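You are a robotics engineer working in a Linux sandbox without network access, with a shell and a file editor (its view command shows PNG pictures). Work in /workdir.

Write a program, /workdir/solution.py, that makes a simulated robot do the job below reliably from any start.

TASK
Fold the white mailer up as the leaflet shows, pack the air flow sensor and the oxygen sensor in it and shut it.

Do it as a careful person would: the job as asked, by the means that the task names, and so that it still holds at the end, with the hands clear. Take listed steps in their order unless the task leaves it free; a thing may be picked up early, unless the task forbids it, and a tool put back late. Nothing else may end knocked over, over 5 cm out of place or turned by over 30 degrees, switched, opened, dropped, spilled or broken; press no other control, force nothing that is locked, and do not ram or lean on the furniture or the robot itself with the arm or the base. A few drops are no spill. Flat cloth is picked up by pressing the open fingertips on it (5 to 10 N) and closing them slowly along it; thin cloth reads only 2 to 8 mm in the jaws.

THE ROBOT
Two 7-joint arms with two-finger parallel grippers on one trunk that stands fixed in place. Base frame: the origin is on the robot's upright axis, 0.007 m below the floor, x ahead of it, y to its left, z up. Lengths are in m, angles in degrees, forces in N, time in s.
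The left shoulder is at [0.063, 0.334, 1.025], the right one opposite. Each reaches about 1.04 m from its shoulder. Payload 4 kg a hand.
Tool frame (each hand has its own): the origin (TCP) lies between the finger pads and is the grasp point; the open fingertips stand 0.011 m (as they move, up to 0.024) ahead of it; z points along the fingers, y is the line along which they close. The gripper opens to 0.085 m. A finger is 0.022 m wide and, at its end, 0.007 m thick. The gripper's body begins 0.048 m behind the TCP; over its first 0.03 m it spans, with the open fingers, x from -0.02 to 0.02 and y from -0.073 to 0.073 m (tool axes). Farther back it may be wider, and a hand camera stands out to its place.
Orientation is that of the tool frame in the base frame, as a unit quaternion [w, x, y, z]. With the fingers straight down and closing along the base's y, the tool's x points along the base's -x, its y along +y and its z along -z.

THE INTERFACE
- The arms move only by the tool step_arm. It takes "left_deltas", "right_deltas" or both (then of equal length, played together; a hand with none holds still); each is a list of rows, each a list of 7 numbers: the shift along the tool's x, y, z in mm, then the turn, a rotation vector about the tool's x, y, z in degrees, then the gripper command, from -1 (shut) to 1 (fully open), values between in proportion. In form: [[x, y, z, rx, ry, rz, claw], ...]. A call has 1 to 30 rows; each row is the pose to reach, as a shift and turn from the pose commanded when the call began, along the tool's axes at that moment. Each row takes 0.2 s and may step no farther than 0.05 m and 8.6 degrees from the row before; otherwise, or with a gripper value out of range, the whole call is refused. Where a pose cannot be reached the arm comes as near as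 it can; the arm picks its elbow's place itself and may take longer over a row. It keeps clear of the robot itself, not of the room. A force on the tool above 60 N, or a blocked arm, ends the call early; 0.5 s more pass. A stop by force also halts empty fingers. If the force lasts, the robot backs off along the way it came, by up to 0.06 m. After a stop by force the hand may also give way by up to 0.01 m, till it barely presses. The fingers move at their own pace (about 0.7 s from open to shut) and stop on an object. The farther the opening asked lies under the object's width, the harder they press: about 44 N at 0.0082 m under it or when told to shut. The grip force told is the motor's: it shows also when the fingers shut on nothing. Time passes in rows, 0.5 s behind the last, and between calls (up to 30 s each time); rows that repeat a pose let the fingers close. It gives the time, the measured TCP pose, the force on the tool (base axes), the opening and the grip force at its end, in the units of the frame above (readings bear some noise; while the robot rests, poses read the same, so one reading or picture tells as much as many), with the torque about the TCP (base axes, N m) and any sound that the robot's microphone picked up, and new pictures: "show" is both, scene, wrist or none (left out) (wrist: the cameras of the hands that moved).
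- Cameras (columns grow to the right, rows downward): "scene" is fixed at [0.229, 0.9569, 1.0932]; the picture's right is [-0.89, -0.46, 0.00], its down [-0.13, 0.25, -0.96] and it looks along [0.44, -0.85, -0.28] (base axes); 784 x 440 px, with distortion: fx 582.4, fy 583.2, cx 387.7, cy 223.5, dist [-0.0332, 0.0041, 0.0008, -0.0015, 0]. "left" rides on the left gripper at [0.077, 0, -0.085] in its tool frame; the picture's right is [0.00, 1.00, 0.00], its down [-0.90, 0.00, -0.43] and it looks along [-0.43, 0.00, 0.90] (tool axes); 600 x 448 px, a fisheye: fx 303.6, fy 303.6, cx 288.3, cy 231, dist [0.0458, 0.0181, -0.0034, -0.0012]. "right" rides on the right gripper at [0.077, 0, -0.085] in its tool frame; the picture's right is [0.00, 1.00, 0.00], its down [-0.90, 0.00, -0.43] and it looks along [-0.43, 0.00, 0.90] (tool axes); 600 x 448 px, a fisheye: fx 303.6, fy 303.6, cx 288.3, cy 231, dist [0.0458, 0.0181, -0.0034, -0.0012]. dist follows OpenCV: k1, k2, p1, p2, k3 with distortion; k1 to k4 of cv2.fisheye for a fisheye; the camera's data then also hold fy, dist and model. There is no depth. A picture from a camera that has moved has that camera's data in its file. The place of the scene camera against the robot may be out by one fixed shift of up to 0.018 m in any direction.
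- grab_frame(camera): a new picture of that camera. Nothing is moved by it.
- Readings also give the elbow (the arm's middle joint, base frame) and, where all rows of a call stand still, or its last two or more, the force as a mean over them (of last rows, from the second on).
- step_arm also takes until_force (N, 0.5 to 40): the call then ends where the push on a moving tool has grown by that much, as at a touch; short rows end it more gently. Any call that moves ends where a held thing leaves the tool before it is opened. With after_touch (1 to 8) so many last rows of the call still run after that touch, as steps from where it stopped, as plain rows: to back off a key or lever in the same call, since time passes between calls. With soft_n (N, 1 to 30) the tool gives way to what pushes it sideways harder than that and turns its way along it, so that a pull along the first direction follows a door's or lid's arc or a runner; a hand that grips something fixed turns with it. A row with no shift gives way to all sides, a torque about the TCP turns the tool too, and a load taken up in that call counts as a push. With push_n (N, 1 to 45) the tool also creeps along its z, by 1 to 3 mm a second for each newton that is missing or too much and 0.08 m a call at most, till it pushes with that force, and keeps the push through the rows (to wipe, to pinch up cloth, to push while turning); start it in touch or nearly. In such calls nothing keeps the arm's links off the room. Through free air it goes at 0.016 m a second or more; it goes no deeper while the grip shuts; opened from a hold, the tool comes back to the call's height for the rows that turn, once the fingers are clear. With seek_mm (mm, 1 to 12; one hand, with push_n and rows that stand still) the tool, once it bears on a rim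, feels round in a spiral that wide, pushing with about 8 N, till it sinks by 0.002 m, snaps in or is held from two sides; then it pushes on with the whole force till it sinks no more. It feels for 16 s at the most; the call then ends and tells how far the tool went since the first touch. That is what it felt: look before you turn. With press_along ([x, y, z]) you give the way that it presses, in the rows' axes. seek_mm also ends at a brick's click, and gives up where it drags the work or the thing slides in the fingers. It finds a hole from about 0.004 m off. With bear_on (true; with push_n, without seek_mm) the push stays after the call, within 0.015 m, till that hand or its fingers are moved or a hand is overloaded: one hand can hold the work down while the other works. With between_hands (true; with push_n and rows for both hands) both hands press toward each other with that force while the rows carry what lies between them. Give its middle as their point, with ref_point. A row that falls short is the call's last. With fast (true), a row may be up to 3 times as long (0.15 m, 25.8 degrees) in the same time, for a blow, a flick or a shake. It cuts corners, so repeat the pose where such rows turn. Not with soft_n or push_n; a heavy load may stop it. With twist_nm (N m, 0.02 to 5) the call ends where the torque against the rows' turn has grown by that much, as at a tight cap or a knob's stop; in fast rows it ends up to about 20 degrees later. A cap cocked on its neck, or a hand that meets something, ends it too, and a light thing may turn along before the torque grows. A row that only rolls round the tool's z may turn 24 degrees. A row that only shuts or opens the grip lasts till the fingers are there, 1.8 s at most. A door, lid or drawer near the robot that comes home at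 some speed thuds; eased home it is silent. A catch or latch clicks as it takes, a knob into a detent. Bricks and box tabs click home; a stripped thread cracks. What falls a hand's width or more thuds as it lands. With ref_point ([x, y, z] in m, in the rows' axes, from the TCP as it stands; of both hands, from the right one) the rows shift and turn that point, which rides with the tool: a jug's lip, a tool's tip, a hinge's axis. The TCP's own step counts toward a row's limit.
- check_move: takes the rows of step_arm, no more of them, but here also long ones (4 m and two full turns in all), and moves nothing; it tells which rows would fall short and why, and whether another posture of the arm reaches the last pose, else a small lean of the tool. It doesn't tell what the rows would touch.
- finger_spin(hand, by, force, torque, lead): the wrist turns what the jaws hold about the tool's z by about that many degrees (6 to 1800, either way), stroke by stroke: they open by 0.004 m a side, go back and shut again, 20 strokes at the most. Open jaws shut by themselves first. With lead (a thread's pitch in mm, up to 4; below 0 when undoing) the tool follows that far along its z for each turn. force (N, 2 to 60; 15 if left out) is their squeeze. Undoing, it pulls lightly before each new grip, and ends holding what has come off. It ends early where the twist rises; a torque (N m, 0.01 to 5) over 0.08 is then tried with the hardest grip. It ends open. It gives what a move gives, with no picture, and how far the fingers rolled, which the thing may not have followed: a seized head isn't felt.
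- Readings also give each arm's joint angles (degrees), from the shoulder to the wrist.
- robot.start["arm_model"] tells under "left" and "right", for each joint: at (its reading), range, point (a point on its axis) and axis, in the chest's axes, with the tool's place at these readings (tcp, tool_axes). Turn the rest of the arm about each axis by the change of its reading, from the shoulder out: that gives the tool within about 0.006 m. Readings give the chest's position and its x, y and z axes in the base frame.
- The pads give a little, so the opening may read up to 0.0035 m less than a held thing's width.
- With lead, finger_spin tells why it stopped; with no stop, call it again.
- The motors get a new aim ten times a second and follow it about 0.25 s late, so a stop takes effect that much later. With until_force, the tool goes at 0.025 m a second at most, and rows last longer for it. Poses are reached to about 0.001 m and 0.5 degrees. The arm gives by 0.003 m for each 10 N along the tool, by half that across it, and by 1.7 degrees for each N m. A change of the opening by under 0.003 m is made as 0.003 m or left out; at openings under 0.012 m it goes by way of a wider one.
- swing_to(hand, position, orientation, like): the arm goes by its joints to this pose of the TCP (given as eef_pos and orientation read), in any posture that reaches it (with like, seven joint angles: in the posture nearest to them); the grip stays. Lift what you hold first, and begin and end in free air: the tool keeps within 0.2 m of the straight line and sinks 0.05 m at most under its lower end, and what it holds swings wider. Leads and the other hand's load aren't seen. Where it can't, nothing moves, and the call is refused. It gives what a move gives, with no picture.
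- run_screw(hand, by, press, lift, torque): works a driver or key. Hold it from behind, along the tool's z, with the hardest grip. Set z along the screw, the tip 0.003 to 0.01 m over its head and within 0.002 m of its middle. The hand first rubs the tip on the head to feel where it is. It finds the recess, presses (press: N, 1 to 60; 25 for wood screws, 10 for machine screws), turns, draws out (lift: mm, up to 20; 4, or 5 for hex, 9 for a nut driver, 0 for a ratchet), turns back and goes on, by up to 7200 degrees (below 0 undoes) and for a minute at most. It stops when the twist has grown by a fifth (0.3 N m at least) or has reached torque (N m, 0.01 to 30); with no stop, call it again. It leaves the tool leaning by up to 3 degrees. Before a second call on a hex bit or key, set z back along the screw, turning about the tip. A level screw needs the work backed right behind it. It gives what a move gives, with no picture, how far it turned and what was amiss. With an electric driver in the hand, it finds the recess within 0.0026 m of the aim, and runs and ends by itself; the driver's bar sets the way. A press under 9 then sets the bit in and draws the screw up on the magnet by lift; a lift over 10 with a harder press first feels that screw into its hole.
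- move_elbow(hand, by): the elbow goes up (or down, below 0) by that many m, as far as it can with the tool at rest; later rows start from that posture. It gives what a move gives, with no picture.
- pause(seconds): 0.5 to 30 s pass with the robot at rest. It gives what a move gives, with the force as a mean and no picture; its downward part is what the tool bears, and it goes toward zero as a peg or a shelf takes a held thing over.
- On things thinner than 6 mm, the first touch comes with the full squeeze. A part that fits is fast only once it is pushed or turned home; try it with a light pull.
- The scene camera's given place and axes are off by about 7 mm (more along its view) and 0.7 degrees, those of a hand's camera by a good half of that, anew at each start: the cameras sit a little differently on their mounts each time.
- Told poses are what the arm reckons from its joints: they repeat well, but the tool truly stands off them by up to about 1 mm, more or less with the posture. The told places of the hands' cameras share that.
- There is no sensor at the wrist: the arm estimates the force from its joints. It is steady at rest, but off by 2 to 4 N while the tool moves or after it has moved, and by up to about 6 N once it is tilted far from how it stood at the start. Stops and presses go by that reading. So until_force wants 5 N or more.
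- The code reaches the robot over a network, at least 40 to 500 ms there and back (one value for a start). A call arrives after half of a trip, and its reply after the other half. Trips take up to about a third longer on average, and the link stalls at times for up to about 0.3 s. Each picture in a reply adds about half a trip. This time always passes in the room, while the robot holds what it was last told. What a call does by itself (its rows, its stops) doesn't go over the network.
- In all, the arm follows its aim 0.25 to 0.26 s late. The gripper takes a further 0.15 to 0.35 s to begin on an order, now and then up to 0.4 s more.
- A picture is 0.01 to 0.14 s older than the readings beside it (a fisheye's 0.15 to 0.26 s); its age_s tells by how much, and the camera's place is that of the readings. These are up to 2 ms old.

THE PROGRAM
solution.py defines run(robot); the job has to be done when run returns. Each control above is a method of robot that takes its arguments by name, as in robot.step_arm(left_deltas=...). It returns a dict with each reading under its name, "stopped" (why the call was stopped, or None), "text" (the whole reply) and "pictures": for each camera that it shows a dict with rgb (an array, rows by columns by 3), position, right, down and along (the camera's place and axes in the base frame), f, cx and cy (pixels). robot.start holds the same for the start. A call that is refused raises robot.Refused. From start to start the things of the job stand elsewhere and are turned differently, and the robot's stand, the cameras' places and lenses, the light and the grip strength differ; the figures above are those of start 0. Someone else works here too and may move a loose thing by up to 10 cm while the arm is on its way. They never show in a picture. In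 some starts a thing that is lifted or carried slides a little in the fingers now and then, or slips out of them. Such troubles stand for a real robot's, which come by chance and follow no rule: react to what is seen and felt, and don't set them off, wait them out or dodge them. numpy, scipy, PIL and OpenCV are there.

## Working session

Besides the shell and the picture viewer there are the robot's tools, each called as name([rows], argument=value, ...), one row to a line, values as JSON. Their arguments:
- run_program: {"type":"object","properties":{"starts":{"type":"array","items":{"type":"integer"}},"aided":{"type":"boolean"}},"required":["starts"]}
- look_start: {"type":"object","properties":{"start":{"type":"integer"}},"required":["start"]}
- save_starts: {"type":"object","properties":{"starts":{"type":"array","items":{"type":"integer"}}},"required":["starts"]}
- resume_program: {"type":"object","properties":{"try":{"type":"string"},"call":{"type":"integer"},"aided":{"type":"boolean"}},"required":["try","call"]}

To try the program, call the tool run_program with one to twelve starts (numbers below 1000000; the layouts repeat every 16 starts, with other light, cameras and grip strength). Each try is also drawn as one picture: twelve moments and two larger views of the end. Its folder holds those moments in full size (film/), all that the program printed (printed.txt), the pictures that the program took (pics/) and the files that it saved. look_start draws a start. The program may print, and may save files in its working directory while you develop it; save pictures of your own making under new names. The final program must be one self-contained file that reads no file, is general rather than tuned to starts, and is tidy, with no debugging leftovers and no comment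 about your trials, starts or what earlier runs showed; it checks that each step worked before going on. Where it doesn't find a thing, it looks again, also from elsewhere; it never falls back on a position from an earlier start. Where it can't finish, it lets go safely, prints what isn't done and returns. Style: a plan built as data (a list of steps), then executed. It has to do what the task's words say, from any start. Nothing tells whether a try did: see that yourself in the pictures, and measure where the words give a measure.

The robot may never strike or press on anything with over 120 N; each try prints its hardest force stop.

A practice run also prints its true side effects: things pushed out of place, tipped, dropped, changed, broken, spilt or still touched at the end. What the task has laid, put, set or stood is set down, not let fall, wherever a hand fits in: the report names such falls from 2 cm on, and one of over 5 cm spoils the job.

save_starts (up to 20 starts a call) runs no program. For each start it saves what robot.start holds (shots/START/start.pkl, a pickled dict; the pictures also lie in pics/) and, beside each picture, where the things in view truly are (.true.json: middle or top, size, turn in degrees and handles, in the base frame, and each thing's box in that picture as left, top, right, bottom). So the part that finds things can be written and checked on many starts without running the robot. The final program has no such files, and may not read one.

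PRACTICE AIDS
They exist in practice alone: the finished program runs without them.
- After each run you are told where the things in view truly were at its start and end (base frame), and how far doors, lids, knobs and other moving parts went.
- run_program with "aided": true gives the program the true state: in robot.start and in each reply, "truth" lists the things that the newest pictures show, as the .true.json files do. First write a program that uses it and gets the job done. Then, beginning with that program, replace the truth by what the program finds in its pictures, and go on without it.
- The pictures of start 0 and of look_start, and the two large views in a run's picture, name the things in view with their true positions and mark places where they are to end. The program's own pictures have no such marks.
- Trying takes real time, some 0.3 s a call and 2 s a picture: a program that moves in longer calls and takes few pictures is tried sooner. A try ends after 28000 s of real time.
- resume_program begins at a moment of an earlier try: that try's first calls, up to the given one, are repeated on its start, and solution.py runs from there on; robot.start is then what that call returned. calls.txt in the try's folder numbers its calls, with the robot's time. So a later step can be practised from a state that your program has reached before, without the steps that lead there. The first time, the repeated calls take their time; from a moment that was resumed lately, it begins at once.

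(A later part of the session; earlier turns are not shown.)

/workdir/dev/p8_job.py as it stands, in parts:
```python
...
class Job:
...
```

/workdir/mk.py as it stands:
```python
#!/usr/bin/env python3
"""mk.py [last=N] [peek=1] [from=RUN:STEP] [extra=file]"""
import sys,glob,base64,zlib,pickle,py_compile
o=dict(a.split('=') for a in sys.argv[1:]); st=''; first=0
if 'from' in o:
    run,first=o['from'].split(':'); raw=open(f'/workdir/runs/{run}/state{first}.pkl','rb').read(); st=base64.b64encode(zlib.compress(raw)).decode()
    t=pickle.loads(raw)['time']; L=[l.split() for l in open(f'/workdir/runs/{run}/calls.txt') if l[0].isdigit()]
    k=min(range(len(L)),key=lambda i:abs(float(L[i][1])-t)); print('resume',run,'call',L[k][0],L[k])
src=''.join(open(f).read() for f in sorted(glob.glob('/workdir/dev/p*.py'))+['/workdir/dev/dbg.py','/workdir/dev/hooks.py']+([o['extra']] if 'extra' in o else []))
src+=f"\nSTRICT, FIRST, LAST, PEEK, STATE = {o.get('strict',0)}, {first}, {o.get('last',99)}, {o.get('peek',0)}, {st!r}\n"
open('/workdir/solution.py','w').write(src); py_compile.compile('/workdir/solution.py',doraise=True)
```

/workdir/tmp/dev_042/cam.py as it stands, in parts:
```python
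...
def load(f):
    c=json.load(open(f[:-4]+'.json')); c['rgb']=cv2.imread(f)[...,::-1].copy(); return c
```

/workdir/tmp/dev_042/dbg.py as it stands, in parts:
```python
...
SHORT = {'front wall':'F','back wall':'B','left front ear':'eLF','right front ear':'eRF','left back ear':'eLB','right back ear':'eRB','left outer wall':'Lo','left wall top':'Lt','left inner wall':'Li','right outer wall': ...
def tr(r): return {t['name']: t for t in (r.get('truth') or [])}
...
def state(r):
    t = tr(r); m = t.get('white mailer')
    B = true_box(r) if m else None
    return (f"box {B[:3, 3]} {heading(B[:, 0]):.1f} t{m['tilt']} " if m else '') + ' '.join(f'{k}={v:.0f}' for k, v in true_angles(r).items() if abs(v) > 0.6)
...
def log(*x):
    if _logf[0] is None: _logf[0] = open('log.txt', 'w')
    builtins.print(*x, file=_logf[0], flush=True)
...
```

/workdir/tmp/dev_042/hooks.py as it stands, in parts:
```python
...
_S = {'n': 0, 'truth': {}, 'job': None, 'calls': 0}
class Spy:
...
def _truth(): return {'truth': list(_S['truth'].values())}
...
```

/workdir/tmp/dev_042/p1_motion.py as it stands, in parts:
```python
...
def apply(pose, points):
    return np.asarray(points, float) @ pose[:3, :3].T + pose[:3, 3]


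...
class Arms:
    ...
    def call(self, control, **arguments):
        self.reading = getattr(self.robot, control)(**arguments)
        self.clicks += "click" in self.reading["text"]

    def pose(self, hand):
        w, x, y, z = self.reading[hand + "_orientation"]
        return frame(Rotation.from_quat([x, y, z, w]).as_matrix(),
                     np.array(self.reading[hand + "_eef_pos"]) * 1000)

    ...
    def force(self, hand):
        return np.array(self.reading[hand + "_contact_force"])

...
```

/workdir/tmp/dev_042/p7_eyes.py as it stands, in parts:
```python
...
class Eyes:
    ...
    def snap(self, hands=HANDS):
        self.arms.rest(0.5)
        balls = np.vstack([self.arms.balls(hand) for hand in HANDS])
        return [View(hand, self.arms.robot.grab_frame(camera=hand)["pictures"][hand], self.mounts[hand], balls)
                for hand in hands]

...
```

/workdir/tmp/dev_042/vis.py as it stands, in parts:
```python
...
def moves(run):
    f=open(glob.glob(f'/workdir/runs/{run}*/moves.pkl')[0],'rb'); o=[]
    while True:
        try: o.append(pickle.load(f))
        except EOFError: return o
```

```bash
cd /workdir; sed -n '/^STEP 11 /,$p' runs/047_start28/log.txt | sed -E 's/ err \[[^]]*\] -?[0-9.]+//' | cut -c1-200 | head -20; echo; sed -n '/^STEP 13 /,$p' runs/047_start39/log.txt | cut -c1-220 | head -12; echo; sed -n '/^STEP 13 /,/^STEP 14/p' runs/047_start30/log.txt | sed -E 's/ err \[[^]]*\] -?[0-9.]+//; s/box \[[^]]*\] -?[0-9.]+//; s/ R\[[^]]*\]//' | cut -c1-130 | head -22
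```

```text
STEP 11 fold the right ears in t=360.2
  peek bent #20 t=383.0 L[-2.8 -3.1 37. ] R[-1.8  0.6 -2.2] box [554.3   0.1 743.8] -90.1 t0 B=64 eLF=-1 eRF=-1 eLB=-1 eRB=145 lid=1 wR=-1
  look 295/307 #21 box [554.2   0.9 742.9] -90.1 F=79 B=64 eRB=86?
  peek bent #21 t=405.6 L[-4.  -2.  37.5] R[-0.5  1.4 -2.4] box [554.3   0.  743.8] -90.1 t0 F=68 B=64 eLF=-1 eRF=148 eLB=-1 eRB=85
  look 328/343 #22 box [554.    1.1 742.9] -90.1 F=67 B=64 eRF=88? eRB=85
    step_arm 415.2 stopped in row 4 (left hand): the held thing left the tool; the commanded pose is now the measured one
  look 595/622 #23 box [554.    0.5 742.9] -90.0 F=67? B=64? eRF=89(+2) eRB=87(+1)
STEP 12 fold the left ears in t=421.1
  peek bent #23 t=444.7 L[-1.5 -0.6  2.8] R[ 8.1  4.7 33.6] box [554.1   0.5 743.8] -90.0 t0 B=59 eLF=-1 eRF=87 eLB=152 eRB=85 lid=1
  look 265/280 #24 box [559.6  -3.8 742.9] -91.7 F=67(-1) B=60 eLB=90? eRF=87 eRB=85
  peek bent #24 t=469.8 L[-1.2  3.9  5. ] R[-0.6 -3.6  6. ] box [595.1 -32.2 743.9] -102.4 t0 F=66 eLF=-7 eRF=87 eLB=90 eRB=85 wR=-1
  look 230/241 span40 #25 box [595.9 -31.8 742.9] -102.9 F=68 B=61 eLB=89? eRF=86 eRB=84
  peek bent #25 t=492.7 L[-0.6  8.2 17. ] R[-0.6 -3.   6.8] box [622.  -43.4 743.9] -111.7 t0 F=82 B=61 eRF=87 eLB=90 eRB=85
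  look 226/238 span40 #26 box [624.  -41.9 742.9] -112.2 F=78(-1) B=62 eLB=90? eRF=86 eRB=82(-3)
  peek TROUBLE the left front ear does not stay in #27 t=502.2 L[-1.1 -0.3  1. ] R[0.2 1.9 8.3] box [623.6 -41.5 743.9] -112.2 t0 F=80 B=61 eLF=1 eRF=87 eRB=85 Lo=1 wR=-1
    step_arm 507.2 stopped in row 4 (right hand): the held thing left the tool; the commanded pose is now the measured one
  look 566/601 #28 box [628.2 -36.8 742.9] -113.0 F=79? B=62? eLB=90 eRF=89(+2) eRB=86(+1)
  peek bent #28 t=538.5 L[4.2 4.8 7.2] R[-2.9 -2.   8.3] box [647.7 -66.8 743.8] -121.5 t0 F=82 B=62 eLF=22 eRF=87 eLB=90 eRB=85
    step_arm 545.2 left hand out of reach, approached as far as the arm can: row 5 (row 5: joint 4 at its end (1 is at the shoulder); short by 0.042 m and 0.0 degrees)
  peek TROUBLE a hand was held up on its way (the left hand fell short) #29 t=546.6 L[-1.4 -1.4  0.1] R[-1.1  1.2  7.1] box [649.4 -66.7 743.9] -122.0 t0 F=80 B=62 eLF=15 eRF=87 eRB=85 wR=-1

STEP 13 roll the left side over its ears t=341.4
  peek drawn #22 t=350.8 L[ 1.2 -0.4 11.6] R[-0.1 -0.8 -0.7] box [550.4   2.7 749.8] -90.3 t0 F=91 eLF=84 eRF=88 eLB=92 eRB=84 lid=1 wR=-1
  look 367/400 #23 box [551.4   2.6 749.4] -90.5 err [ 0.2 -0.7 -0.3] -0.1 F=90 B=87 eLF=87(+3) eLB=92 eRF=90 eRB=90
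  peek TROUBLE the left side does not close over its ears #24 t=399.6 L[ 0.7  3.3 27.2] R[ 0.1 -7.9 14. ] box [495.6   8.9 749.8] -55.4 t0 F=93 B=78 eLF=84 eRF=62 eLB=92 eRB=84 lid=41 wL=7
  peek TROUBLE the mailer does not look as it should #26 t=424.7 L[-0.6  0.4 -1.9] R[-2.9 -2.1 -1.2] box [493.4  21.6 749.7] -53.3 t0 B=80 eRF=71 eLB=92 eRB=84 lid=21 wL=1 wR=1 tuck=-1
  peek TROUBLE the mailer does not look as it should #28 t=430.9 L[-0.5  0.4 -2. ] R[-2.9 -2.2 -1.2] box [493.4  21.6 749.7] -53.3 t0 B=80 eRF=71 eLB=92 eRB=84 lid=21 wL=1 wR=1 tuck=-1
  peek TROUBLE the mailer does not look as it should #30 t=437.2 L[-0.5  0.5 -2. ] R[-2.9 -2.1 -1.2] box [493.4  21.6 749.7] -53.3 t0 B=80 eRF=71 eLB=92 eRB=84 lid=21 wL=1 wR=1 tuck=-1
FAILED

STEP 13 roll the left side over its ears t=429.6
  peek drawn #26 t=440.4 L[ 0.2 -2.1  3.9]  t0 B=88 eLF=82 eRF=88 eLB=91 eRB=84 lid=1
  look 390/428 #27  F=77 B=88 eLF=82 eLB=87 Lo=-3? Li=3? eRF=89(-2) eRB=90
  look 574/632 #28  F=78? B=79? tuck=4? eLF=81 eLB=86(-1) Li=3(+3) eRF=88 eRB=85
  peek drawn #28 t=467.1 L[-2.  -1.4  3.3]  t0 B=89 eLF=82 eRF=88 eLB=96 eRB=84 lid=1
  look 385/427 #29  F=80 B=90 eLF=81 eLB=87 Lo=-3? Li=4? eRF=89(-1) eRB=90
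  look 581/636 #30  F=80? B=79? tuck=4? eLF=80(-1) eLB=86(-2) Li=3(+3) eRF=88 eRB=85
  peek drawn #30 t=495.1 L[-0.8  0.8  4.8]  t0 B=87 eLF=78 eRF=88 eLB=90 eRB=84 Ro=1 lid=1 wL=1
  look 397/430 #31  F=80 B=87 eLF=78 eLB=87 eRF=89(-2) eRB=90
  look 586/636 #32  F=80? B=79? tuck=3? eLF=78 eLB=86(-2) eRF=88 eRB=85
  peek drawn #32 t=523.1 L[-3.  -0.4  6. ]  t0 B=87 eLF=79 eRF=88 eLB=91 eRB=84 Ro=1 lid=1 wL=1
  look 390/428 #33  F=80 B=87 eLF=78(-1) eLB=87 Li=3? eRF=89(-2) eRB=90
  look 580/639 #34  F=80? B=79? tuck=4? eLF=77(-2) eLB=85(-2) eRF=88 eRB=85
  peek TROUBLE the front and back wall do not come upright #35 t=542.7 L[ 0.7 -0.6 -1.4]  t0 eLF=79 eRF=88 eLB=87 eRB=84 Ro=1 wL=1
  look 578/643 #36  F=80? B=79? tuck=4? eLF=77(-1) eLB=85(-2) eRF=88 eRB=84
  peek drawn #36 t=563.5 L[-1.9 -2.1  2.9]  t0 B=89 eLF=76 eRF=88 eLB=93 eRB=84 Ro=1 lid=1 wL=1
  look 383/423 #37  F=86 B=90 eLF=76 eLB=88 Li=3? eRF=90 eRB=91
  peek bent #37 t=584.2 L[ 0.3  0.1 -2.6]  t0 F=86 B=89 eLF=148 eRF=90 eLB=87 eRB=90 Ro=1 wL=1
  look 258/291 #38  F=87 B=89 eLF=88 eLB=87 Lo=-3? Li=4? eRF=91 eRB=91(+1)
    step_arm 641.5 heard: click
  look 453/529 #39  F=90? B=90? lid=-3? tuck=3? eLF=90 eLB=90 Lo=90 Lt=90(+4) Li=90(-4) wL=-3(-2) eRF=90(+2) eRB=85
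STEP 14 roll the right side over its ears t=660.9
```

```bash
cd /workdir; awk '$1>420 && $1<471' runs/047_start28/joints.txt | cut -c1-150; echo; awk '$1>354 && $1<385' runs/047_start39/joints.txt | cut -c1-120; for s in 28 30 39; do grep calib runs/047_start$s/log.txt | tail -1 | cut -c1-120; done; sed -n '/^STEP 13 /,/^STEP 14/p' runs/047_start30/log.txt | head -3 | cut -c1-140;  sed -n '/^STEP 12 /,/^STEP 13/p' runs/047_start30/log.txt | tail -2 | cut -c1-180
```

```text
421.1 paus snap/rest/call
425.5 step hold/enter/call R6 [-29,63,-56,95,37,40,57] w60 f[1,2,-1]
427.2 step fold_ears/hold/call R2 [-29,64,-55,95,37,40,57] w60 f[-1,2,1]
428.5 step hold/bear/call R2 [-29,64,-55,95,37,39,57] w62 f[-1,1,18]
430.6 step bend/enter/call L6 [-31,88,-68,61,18,63,94] w0 f[-1,-2,0]
436.7 step bend/work/call L22 [-32,77,-60,100,17,11,72] w0 f[-2,0,3]
444.7 paus bend/rest/call
448.1 step bend/work/call L9 [-36,83,-67,83,19,42,84] w0 f[-1,0,2]
450.8 step bend/leave/call L5 [-51,70,-75,90,13,54,82] w85 f[-1,-1,1]
452.3 paus snap/rest/call
455.9 step bend/enter/call L5 [-51,79,-61,114,22,19,82] w0 f[-1,-2,0]
461.9 step bend/work/call L22 [-30,83,-68,86,21,48,88] w0 f[-1,4,5]
469.8 paus bend/rest/call

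354.5 step pinch/work/call R6 [-3,65,-65,90,71,66,100] w3 f[0,0,-1]
356.5 step square_walls/leave/call L7 [-52,72,-79,89,17,56,78] w85 f[1,-1,-1]
357.6 paus snap/rest/call
360.0 step roll_side/work/call R2 [-12,64,-70,95,71,58,102] w3 f[1,0,2]
363.4 step roll_side/enter/call L14 [-54,97,-89,91,53,63,155] w0 f[-1,0,0]
364.6 step roll_side/work/call L3 [-50,96,-88,94,55,57,150] w0 f[-1,2,-2]
365.6 step roll_side/work/call R2 [-3,64,-65,89,70,66,100] w3 f[-3,0,14]
366.4 step roll_side/work/call L1 [-50,94,-88,94,54,57,149] w0 f[-1,1,-1]
367.3 step roll_side/work/call L2 [-49,93,-89,94,53,57,147] w0 f[-1,0,-2]
368.3 step roll_side/work/call L2 [-48,92,-91,95,53,57,145] w0 f[1,2,-1]
369.5 step roll_side/work/call L1 [-47,91,-91,95,53,56,144] w12 f[0,0,-3]
370.8 step roll_side/work/call L1 [-46,90,-91,96,53,55,142] w24 f[-1,2,-2]
372.0 step roll_side/work/call L1 [-45,89,-91,96,53,54,141] w36 f[-1,2,-1]
373.3 step roll_side/work/call L1 [-43,89,-90,96,54,52,139] w48 f[-1,2,0]
374.5 step roll_side/work/call L1 [-41,87,-89,97,55,51,136] w60 f[-2,2,0]
375.9 step roll_side/work/call L1 [-38,85,-87,97,57,50,133] w72 f[0,2,0]
376.7 step roll_side/work/call L1 [-36,82,-86,97,57,49,130] w72 f[0,2,-1]
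378.2 step roll_side/work/call L1 [-34,81,-84,97,58,49,128] w72 f[1,2,1]
378.9 step roll_side/work/call L1 [-32,79,-83,96,59,49,126] w72 f[0,3,0]
379.7 step roll_side/work/call L1 [-29,77,-82,96,59,50,124] w72 f[3,3,1]
380.8 step roll_side/work/call L1 [-26,74,-80,94,60,53,120] w72 f[1,3,-1]
382.0 step roll_side/work/call L1 [-22,72,-78,93,61,55,117] w68 f[2,3,1]
383.3 step roll_side/work/call L1 [-18,69,-76,91,60,58,115] w64 f[1,4,3]
384.5 step roll_side/work/call L1 [-17,70,-75,90,60,59,116] w62 f[0,6,9]
  calib True [0.7 4.6 2.5][-0.   0.1  0.2] [-1.7 -2.7  7.7][-0.  -0.1  0.1] #16 box [484.7  13.1 742.9] -88.8 
  calib True [ 3.   3.7 -1. ][0.2 0.1 0.1] [-5.3 -1.2 -1.4][-0.1 -0.1  0.4] #16 box [559.7  21.8 733.8] -84.3 
  calib True [-1.9  8.6  3. ][ 0.1  0.  -0.1] [1.8 0.6 0.3][-0.5 -0.2 -0. ] #12 box [511.6  12.  749.4] -95.6 
STEP 13 roll the left side over its ears t=429.6
  peek drawn #26 t=440.4 L[ 0.2 -2.1  3.9] R[ 0.4 -0.4  0.4] box [557.4   0.8 734.1] -89.8 t0 B=88 eLF=82 eRF=88 eLB=91 eRB=84 lid=1
  look 390/428 #27 box [558.    2.6 733.8] -90.1 err [ 0.5  1.  -0.3] -0.4 F=77 B=88 eLF=82 eLB=87 Lo=-3? Li=3? eRF=89(-2) eRB=90
  look 652/681 #26 box [557.6   1.  733.8] -90.2 err [ 0.2  0.4 -0.2] -0.4 F=65? B=60? eLF=86(-1) eLB=86(-2) eRF=88 eRB=84
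STEP 13 roll the left side over its ears t=429.6
```

```bash
cd /workdir; cat > tmp/t17.py <<'E'
import pickle,sys,numpy as np
np.set_printoptions(precision=1,suppress=True,linewidth=200)
d,h,t0,t1=sys.argv[1],sys.argv[2],float(sys.argv[3]),float(sys.argv[4])
f=open(f'runs/{d}/moves.pkl','rb')
while True:
    try: k,a,x=pickle.load(f)
    except EOFError: break
    if t0<=x['time_s']<=t1: print(x['time_s'],k[:4],[n[0] for n in a if 'deltas' in n],np.array(x[h+'_eef_pos'])*1000,np.array(x[h+'_contact_force']),np.array(x[h+'_joint angles']).astype(int),round(x[h+'_opening']*1000,1),x[h+'_grasp_force'],{n:np.round(v,2) for n,v in a.items() if 'deltas' not in n and n!='hand'} or '')
E
python3 tmp/t17.py 047_start28 right 425 470; echo; python3 tmp/t17.py 047_start28 left 362 410; echo; python3 tmp/t17.py 047_start39 right 354 369
```

```text
425.5 step ['r'] [ 555.3 -187.9  771.5] [ 0.6  1.6 -1.1] [-29  63 -56  95  37  40  57] 60.0 0.0 
427.2 step ['r'] [ 555.1 -189.   767.1] [-1.   1.9  1. ] [-29  64 -55  95  37  40  57] 60.0 0.7 {'until_force': np.int64(6)}

364.1 step ['l'] [553.7 188.8 773.2] [-0.2 -1.1  1.7] [-28  61 -52  95  31  39  62] 60.0 0.0 
365.8 step ['l'] [554.1 188.1 766.6] [-0.5 -1.1  2.9] [-28  61 -51  95  31  38  62] 60.0 0.7 {'until_force': np.int64(6)}

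354.5 step ['r'] [548.6 -77.5 785.4] [-0.2  0.  -1.1] [ -3  65 -65  90  71  66 100] 3.1 32.9 
356.5 step ['l'] [549.7 -76.9 785.5] [-0.5 -0.3 -0.1] [ -3  65 -65  90  71  66 100] 2.7 32.7 
357.6 paus [] [549.7 -76.9 785.4] [-0.6 -0.6 -0.1] [ -3  65 -65  90  71  66 100] 2.7 33.2 {'seconds': np.float64(0.5)}
360.0 step ['r'] [549.  -83.3 802.7] [ 0.9 -0.1  2.1] [-12  64 -70  95  71  58 102] 2.7 32.7 
363.4 step ['l'] [549.  -83.4 802.6] [ 1.  -0.3  2.4] [-12  64 -70  95  71  58 102] 2.7 33.1 
364.6 step ['l'] [549.  -83.4 802.6] [ 1.  -0.2  2.2] [-12  64 -70  95  71  58 102] 2.7 32.4 
365.6 step ['r'] [549.9 -75.2 792.9] [-2.6  0.4 14.1] [ -3  64 -65  89  70  66 100] 3.1 32.5 
366.4 step ['l'] [549.8 -75.1 792.9] [-2.6  0.9 14. ] [ -3  64 -65  89  70  65 100] 3.1 32.8 
367.3 step ['l'] [549.9 -75.1 792.9] [-2.7  0.9 13.9] [ -3  64 -65  89  70  65 100] 3.1 32.6 
368.3 step ['l'] [549.9 -75.2 792.9] [-2.7  0.9 13.9] [ -3  64 -65  90  70  65 100] 3.1 33.0 Traceback (most recent call last):
  File "/workdir/tmp/t17.py", line 8, in <module>
    if t0<=x['time_s']<=t1: print(x['time_s'],k[:4],[n[0] for n in a if 'deltas' in n],np.array(x[h+'_eef_pos'])*1000,np.array(x[h+'_contact_force']),np.array(x[h+'_joint angles']).astype(int),round(x[h+'_opening']*1000,1),x[h+'_grasp_force'],{n:np.round(v,2) for n,v in a.items() if 'deltas' not in n and n!='hand'} or '')
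                                                                                                                                                                                                                                                      ~~~~~~~~^^^^^
    return _wrapfunc(a, 'round', decimals=decimals, out=out)
    return _wrapit(obj, method, *args, **kwds)
    result = getattr(arr, method)(*args, **kwds)
numpy._core._exceptions._UFuncOutputCastingError: Cannot cast ufunc 'multiply' output from dtype('float64') to dtype('bool') with casting rule 'same_kind'
Traceback (most recent call last):
  File "/workdir/tmp/t17.py", line 8, in <module>
    if t0<=x['time_s']<=t1: print(x['time_s'],k[:4],[n[0] for n in a if 'deltas' in n],np.array(x[h+'_eef_pos'])*1000,np.array(x[h+'_contact_force']),np.array(x[h+'_joint angles']).astype(int),round(x[h+'_opening']*1000,1),x[h+'_grasp_force'],{n:np.round(v,2) for n,v in a.items() if 'deltas' not in n and n!='hand'} or '')
                                                                                                                                                                                                                                                      ~~~~~~~~^^^^^
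numpy._core._exceptions._UFuncOutputCastingError: Cannot cast ufunc 'multiply' output from dtype('float64') to dtype('bool') with casting rule 'same_kind'
```

```bash
cd /workdir; sed -i "s/np.round(v,2) for/np.round(np.float64(v),2).tolist() for/" tmp/t17.py; python3 tmp/t17.py 047_start28 right 427 470; echo; python3 tmp/t17.py 047_start28 left 365 385; grep -E ' 3(5[4-9]|6[0-6])\.[0-9] s' runs/047_start39/calls.txt | paste - - - -; cat > tmp/x3.py <<'E'

def run(robot):
    j = _S['job'] = Job(Spy(robot)); a = j.arms
    f = open('/workdir/runs/047_start39/moves.pkl', 'rb') if 0 else None
    for k, o in MOVES:
        a.call(k, **o); j.eyes.snap(); T = tr(_truth())
        log(a.reading['time_s'], state(_truth()), [(SHORT[n[13:]], np.multiply(T[n]['centre'], 1000)) for n in ('white mailer left inner wall', 'white mailer right inner wall', 'white mailer front wall', 'white mailer back wall') if n in T], apply(a.pose('left'), (0, 0, 24)), a.force('right'))
E
python3 - <<'E'
import pickle
f=open('/workdir/runs/047_start39/moves.pkl','rb'); M=[]
while True:
    try: k,a,x=pickle.load(f)
    except EOFError: break
    if 359<x['time_s']<369: M.append((k,a))
open('/workdir/tmp/x3.py','a').write(f'MOVES={M!r}\n')
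E
./mk.py extra=tmp/x3.py
```

```text
427.2 step ['r'] [ 555.1 -189.   767.1] [-1.   1.9  1. ] [-29  64 -55  95  37  40  57] 60.0 0.7 {'until_force': 6.0}
428.5 step ['r'] [ 554.3 -188.6  765.8] [-0.8  0.6 18.5] [-29  64 -55  95  37  39  57] 61.5 7.2 {'push_n': 36.6, 'bear_on': 1.0, 'press_along': [-0.51, -0.25, 0.82]}
430.6 step ['l'] [ 552.6 -188.4  765.1] [-4.4  1.1 37.9] [-30  63 -55  96  38  38  57] 62.9 16.6 
436.7 step ['l'] [ 552.5 -188.4  765.1] [-4.9  0.9 38.3] [-30  63 -55  97  38  38  57] 62.9 15.6 
444.7 paus [] [ 560.1 -187.8  762. ] [ 8.1  4.7 33.6] [-30  63 -54  97  39  35  57] 63.2 13.3 {'seconds': 7.0}
448.1 step ['l'] [ 550.4 -189.2  747. ] [1.  5.  9.2] [-29  65 -54  97  39  36  57] 65.3 4.5 
450.8 step ['l'] [ 550.4 -189.4  746.8] [1.2 4.8 8.5] [-29  65 -54  97  39  36  57] 65.3 4.5 
452.3 paus [] [ 550.3 -189.4  746.8] [1.2 4.9 8.5] [-29  65 -54  97  39  36  57] 65.3 4.5 {'seconds': 0.5}
455.9 step ['l'] [ 550.3 -189.4  746.7] [1.3 4.8 8.7] [-29  65 -54  97  39  36  57] 65.3 4.7 
461.9 step ['l'] [ 550.  -194.1  744.4] [-0.6 -3.7  5.8] [-29  65 -53  97  39  36  57] 65.5 6.2 
469.8 paus [] [ 550.  -194.1  744.5] [-0.6 -3.6  6. ] [-29  65 -53  97  39  36  57] 65.3 6.0 {'seconds': 7.0}

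365.8 step ['l'] [554.1 188.1 766.6] [-0.5 -1.1  2.9] [-28  61 -51  95  31  38  62] 60.0 0.7 {'until_force': 6.0}
367.1 step ['l'] [553.7 187.9 765.6] [-1.4 -2.9 19.3] [-28  61 -51  96  31  37  62] 61.5 6.1 {'push_n': 36.54, 'bear_on': 1.0, 'press_along': [-0.52, 0.25, 0.82]}
369.8 step ['r'] [552.7 187.6 765.2] [-2.7 -3.1 36.9] [-28  61 -51  96  31  36  62] 62.1 12.8 
375.1 step ['r'] [552.7 187.6 765.1] [-2.8 -3.2 37.1] [-28  61 -51  96  31  36  62] 62.1 13.3 
383.0 paus [] [552.6 187.6 765.1] [-2.8 -3.1 37. ] [-28  61 -51  96  31  36  62] 62.1 13.8 {'seconds': 7.0}
176 354.5 s step_arm	177 356.5 s step_arm	178 357.6 s pause	179 357.6 s grab_frame
180 357.7 s grab_frame	181 360.0 s step_arm	182 363.4 s step_arm	183 364.6 s step_arm
184 365.6 s step_arm	185 366.4 s step_arm		
```

```bash
cd /workdir; cat > tmp/t18.py <<'E'
import pickle,sys,glob,collections,numpy as np
np.set_printoptions(precision=1,suppress=True,linewidth=200)
R=collections.defaultdict(list)
for d in sorted(glob.glob(sys.argv[1])):
    steps=[(float(l.split('t=')[-1]),int(l.split()[1])) for l in open(d+'/log.txt') if l.startswith('STEP')]
    f=open(d+'/moves.pkl','rb'); h=None
    while True:
        try: k,a,x=pickle.load(f)
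        except EOFError: break
        if a.get('bear_on'): h='left' if 'left_deltas' in a else 'right'; P=[]; continue
        if h and h+'_deltas' in a:
            if len(P)>1:
                P=np.array(P); st=max(s for t,s in steps if t<x['time_s'])
                R[st].append((round(float(np.linalg.norm(P[:,:3]-P[0,:3],axis=1).max()),1),d.split('start')[1],P[0,3:].round(0).astype(int).tolist()))
            h=None
        if h: P.append([*np.array(x[h+'_eef_pos'])*1000,*x[h+'_contact_force'],x[h+'_grasp_force']])
for st in sorted(R):
    v=sorted(R[st]); print(st,len(v),'median',v[len(v)//2],'top',*v[::-1][:4])
E
python3 tmp/t18.py 'runs/04[0247]_*'
```

```text
8 43 median (0.3, '37', [-2, 2, 38, 3]) top (2.9, '19', [-2, 1, 36, 2]) (2.7, '19', [-3, 2, 38, 2]) (2.0, '5', [-3, 0, 37, 2]) (1.6, '5', [-2, 0, 37, 3])
9 40 median (0.1, '36', [2, 0, 35, 2]) top (1.1, '24', [1, 2, 31, 4]) (0.6, '3', [4, 1, 36, 6]) (0.4, '5', [0, -1, 37, 4]) (0.4, '37', [3, 0, 36, 8])
10 39 median (0.2, '16', [-2, 0, 37, 13]) top (16.0, '6', [7, -5, 30, 14]) (0.7, '15', [-4, 0, 36, 13]) (0.6, '4', [-6, 0, 40, 16]) (0.6, '3', [-6, -3, 40, 17])
11 39 median (0.2, '24', [-2, 0, 37, 13]) top (0.6, '5', [1, -5, 36, 13]) (0.6, '21', [-2, 0, 37, 12]) (0.4, '6', [-2, -1, 36, 12]) (0.4, '5', [-3, -3, 37, 14])
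12 39 median (0.2, '32', [-2, -2, 37, 15]) top (21.6, '28', [-4, 1, 38, 17]) (1.7, '5', [-3, 2, 38, 14]) (0.6, '4', [-3, 2, 36, 13]) (0.5, '34', [-2, 0, 37, 14])
20 50 median (0.3, '22', [-1, 1, 24, 6]) top (3.4, '5', [0, -3, 24, 5]) (3.3, '5', [1, -4, 22, 4]) (3.2, '0', [-1, -1, 24, 6]) (3.0, '5', [1, -4, 22, 5])
```

resume_program(try="047_start39", call=180, aided=true)

```text
start 39: the program ran to its end; ended at 376 s after 28 calls; force stops 0; side effects: return box right front ear is still touched; picture: runs/048_start39/film.png
truly, at the start (base frame, m): white mailer middle [0.6, -0.201, 0.75], turned -45.0 degrees; air flow sensor middle [0.639, -0.452, 0.757], turned -138.0 degrees; white mailer inside top [0.603, -0.198, 0.751], turned -45.0 degrees; oxygen sensor middle [0.522, 0.091, 0.759], turned -165.0 degrees; white mailer front wall middle [0.544, -0.258, 0.75], turned to 0.0 degrees (shut 90.0, open 0.0); white mailer left front ear middle [0.472, -0.185, 0.75], turned to -0.0 degrees (shut 90.0, open 0.0); white mailer right front ear middle [0.617, -0.329, 0.75], turned to -0.0 degrees (shut 90.0, open 0.0); white mailer left outer wall middle [0.52, -0.122, 0.75], turned to -0.0 degrees (shut 90.0, open 0.0); white mailer left wall top middle [0.497, -0.099, 0.75], turned to -0.0 degrees (shut 90.0, open 0.0); white mailer right outer wall middle [0.68, -0.28, 0.75], turned to -0.0 degrees (shut 90.0, open 0.0); white mailer left inner wall middle [0.475, -0.077, 0.75], turned to -0.0 degrees (shut 90.0, open 0.0); white mailer right wall top middle [0.703, -0.303, 0.75], turned to -0.0 degrees (shut 90.0, open 0.0)
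truly, at the end (base frame, m): white mailer middle [0.494, 0.021, 0.752], turned -55.0 degrees; air flow sensor middle [0.639, -0.452, 0.757], turned -138.0 degrees; white mailer inside top [0.497, 0.023, 0.754], turned -55.0 degrees; oxygen sensor middle [0.572, 0.38, 0.759], turned -135.0 degrees; white mailer right front ear middle [0.521, -0.075, 0.776], turned to 53.7 degrees (shut 90.0, open 0.0); white mailer right outer wall middle [0.558, -0.071, 0.75], turned to 1.9 degrees (shut 90.0, open 0.0); white mailer right back ear middle [0.572, -0.026, 0.782], turned to 84.2 degrees (shut 90.0, open 0.0); white mailer right wall top middle [0.577, -0.098, 0.75], turned to 0.5 degrees (shut 90.0, open 0.0); white mailer left lid wing middle [0.507, 0.139, 0.86], turned to 0.2 degrees (shut 90.0, open 0.0); white mailer right inner wall middle [0.595, -0.124, 0.75], turned to 0.2 degrees (shut 90.0, open 0.0); white mailer right lid wing middle [0.614, -0.013, 0.854], turned to -1.0 degrees (shut 90.0, open 0.0); white mailer left back ear middle [0.479, 0.106, 0.787], turned to 91.7 degrees (shut 90.0, open 0.0); white mailer front wall middle [0.453, -0.009, 0.781], turned to 92.2 degrees (shut 90.0, open 0.0); white mailer back wall middle [0.543, 0.054, 0.781], turned to 75.0 degrees (shut 90.0, open 0.0); white mailer lid middle [0.56, 0.063, 0.857], turned to 0.8 degrees (shut 90.0, open 0.0); white mailer left outer wall middle [0.429, 0.113, 0.756], turned to -0.0 degrees (shut 90.0, open 0.0)
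truly, parts that move: white mailer front wall turns from 90 (shut) to 0 (open) degrees: 0 at the start, 0 to 134.6 on the way, 92.2 at the end; white mailer left front ear turns from 90 (shut) to 0 (open) degrees: -0 at the start, -0.7 to 155.4 on the way, 84 at the end; white mailer right front ear turns from 90 (shut) to 0 (open) degrees: -0 at the start, -0.7 to 150.4 on the way, 53.7 at the end; white mailer left outer wall turns from 90 (shut) to 0 (open) degrees: -0 at the start, -0 to 2.6 on the way, -0 at the end; white mailer left wall top turns from 90 (shut) to 0 (open) degrees: -0 at the start, -0.2 to 5.7 on the way, -0.2 at the end; white mailer right outer wall turns from 90 (shut) to 0 (open) degrees: -0 at the start, -0 to 2.2 on the way, 1.9 at the end; white mailer left inner wall turns from 90 (shut) to 0 (open) degrees: -0 at the start, -0 to 5 on the way, 0.1 at the end; white mailer right wall top turns from 90 (shut) to 0 (open) degrees: -0 at the start, -0.2 to 0.5 on the way, 0.5 at the end
```

```bash
cd /workdir; cat runs/048*/log.txt | sed 's/array//g' | cut -c1-330
```

```text
359.8 box [501.9  20.1 751.7] -56.9 t2 F=76 B=75 eLF=84 eRF=55 eRB=84 Ro=2 lid=1 wR=-1 tuck=1 [('Ri', ([ 599., -126.,  750.])), ('F', ([453., -12., 781.])), ('B', ([551.,  53., 781.]))] [551.4 207.  917.7] [ 0.2 -0.3 -1.2]
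364.5 box [500.   20.2 751.5] -55.6 t2 F=76 B=75 eRF=54 eLB=92 eRB=84 Ro=2 lid=1 wR=-1 [('Li', ([399., 166., 759.])), ('Ri', ([ 599., -124.,  750.])), ('F', ([452., -13., 781.])), ('B', ([549.,  54., 781.]))] [543.9 236.9 770.4] [ 0.4 -0.6 -1.9]
367.1 box [499.1  20.5 752.2] -55.2 t2 F=76 B=75 eRF=54 eLB=92 eRB=84 Ro=2 wR=-1 [('Ri', ([ 600., -124.,  750.])), ('F', ([452., -13., 781.])), ('B', ([548.,  54., 781.]))] [543.3 192.8 770.3] [ 0.4 -0.6 -2. ]
369.3 box [494.1  20.5 751.8] -55.1 t2 F=92 B=75 eRF=54 eLB=92 eRB=84 Ro=2 wR=-1 [('Ri', ([ 595., -124.,  750.])), ('F', ([453.,  -9., 781.])), ('B', ([543.,  54., 781.]))] [543.2 192.9 770.4] [ 0.7  1.4 11.7]
371.3 box [494.4  20.1 751.5] -55.3 t2 F=92 B=75 eRF=54 eLB=92 eRB=84 Ro=2 lid=1 wR=-1 [('Ri', ([ 595., -124.,  750.])), ('F', ([453.,  -9., 781.])), ('B', ([543.,  54., 781.]))] [543.2 188.5 782.6] [ 0.5  1.4 11.6]
373.5 box [494.4  20.1 751.5] -55.3 t2 F=92 B=75 eRF=54 eLB=92 eRB=84 Ro=2 lid=1 wR=-1 [('Ri', ([ 595., -124.,  750.])), ('F', ([453.,  -9., 781.])), ('B', ([543.,  54., 781.]))] [542.4 181.  797.6] [ 0.5  1.4 11.5]
375.7 box [494.4  20.1 751.5] -55.3 t2 F=92 B=75 eRF=54 eLB=92 eRB=84 Ro=2 lid=1 wR=-1 [('Ri', ([ 595., -124.,  750.])), ('F', ([453.,  -9., 781.])), ('B', ([543.,  54., 781.]))] [543.1 170.  812.1] [ 0.5  1.4 11.5]
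```

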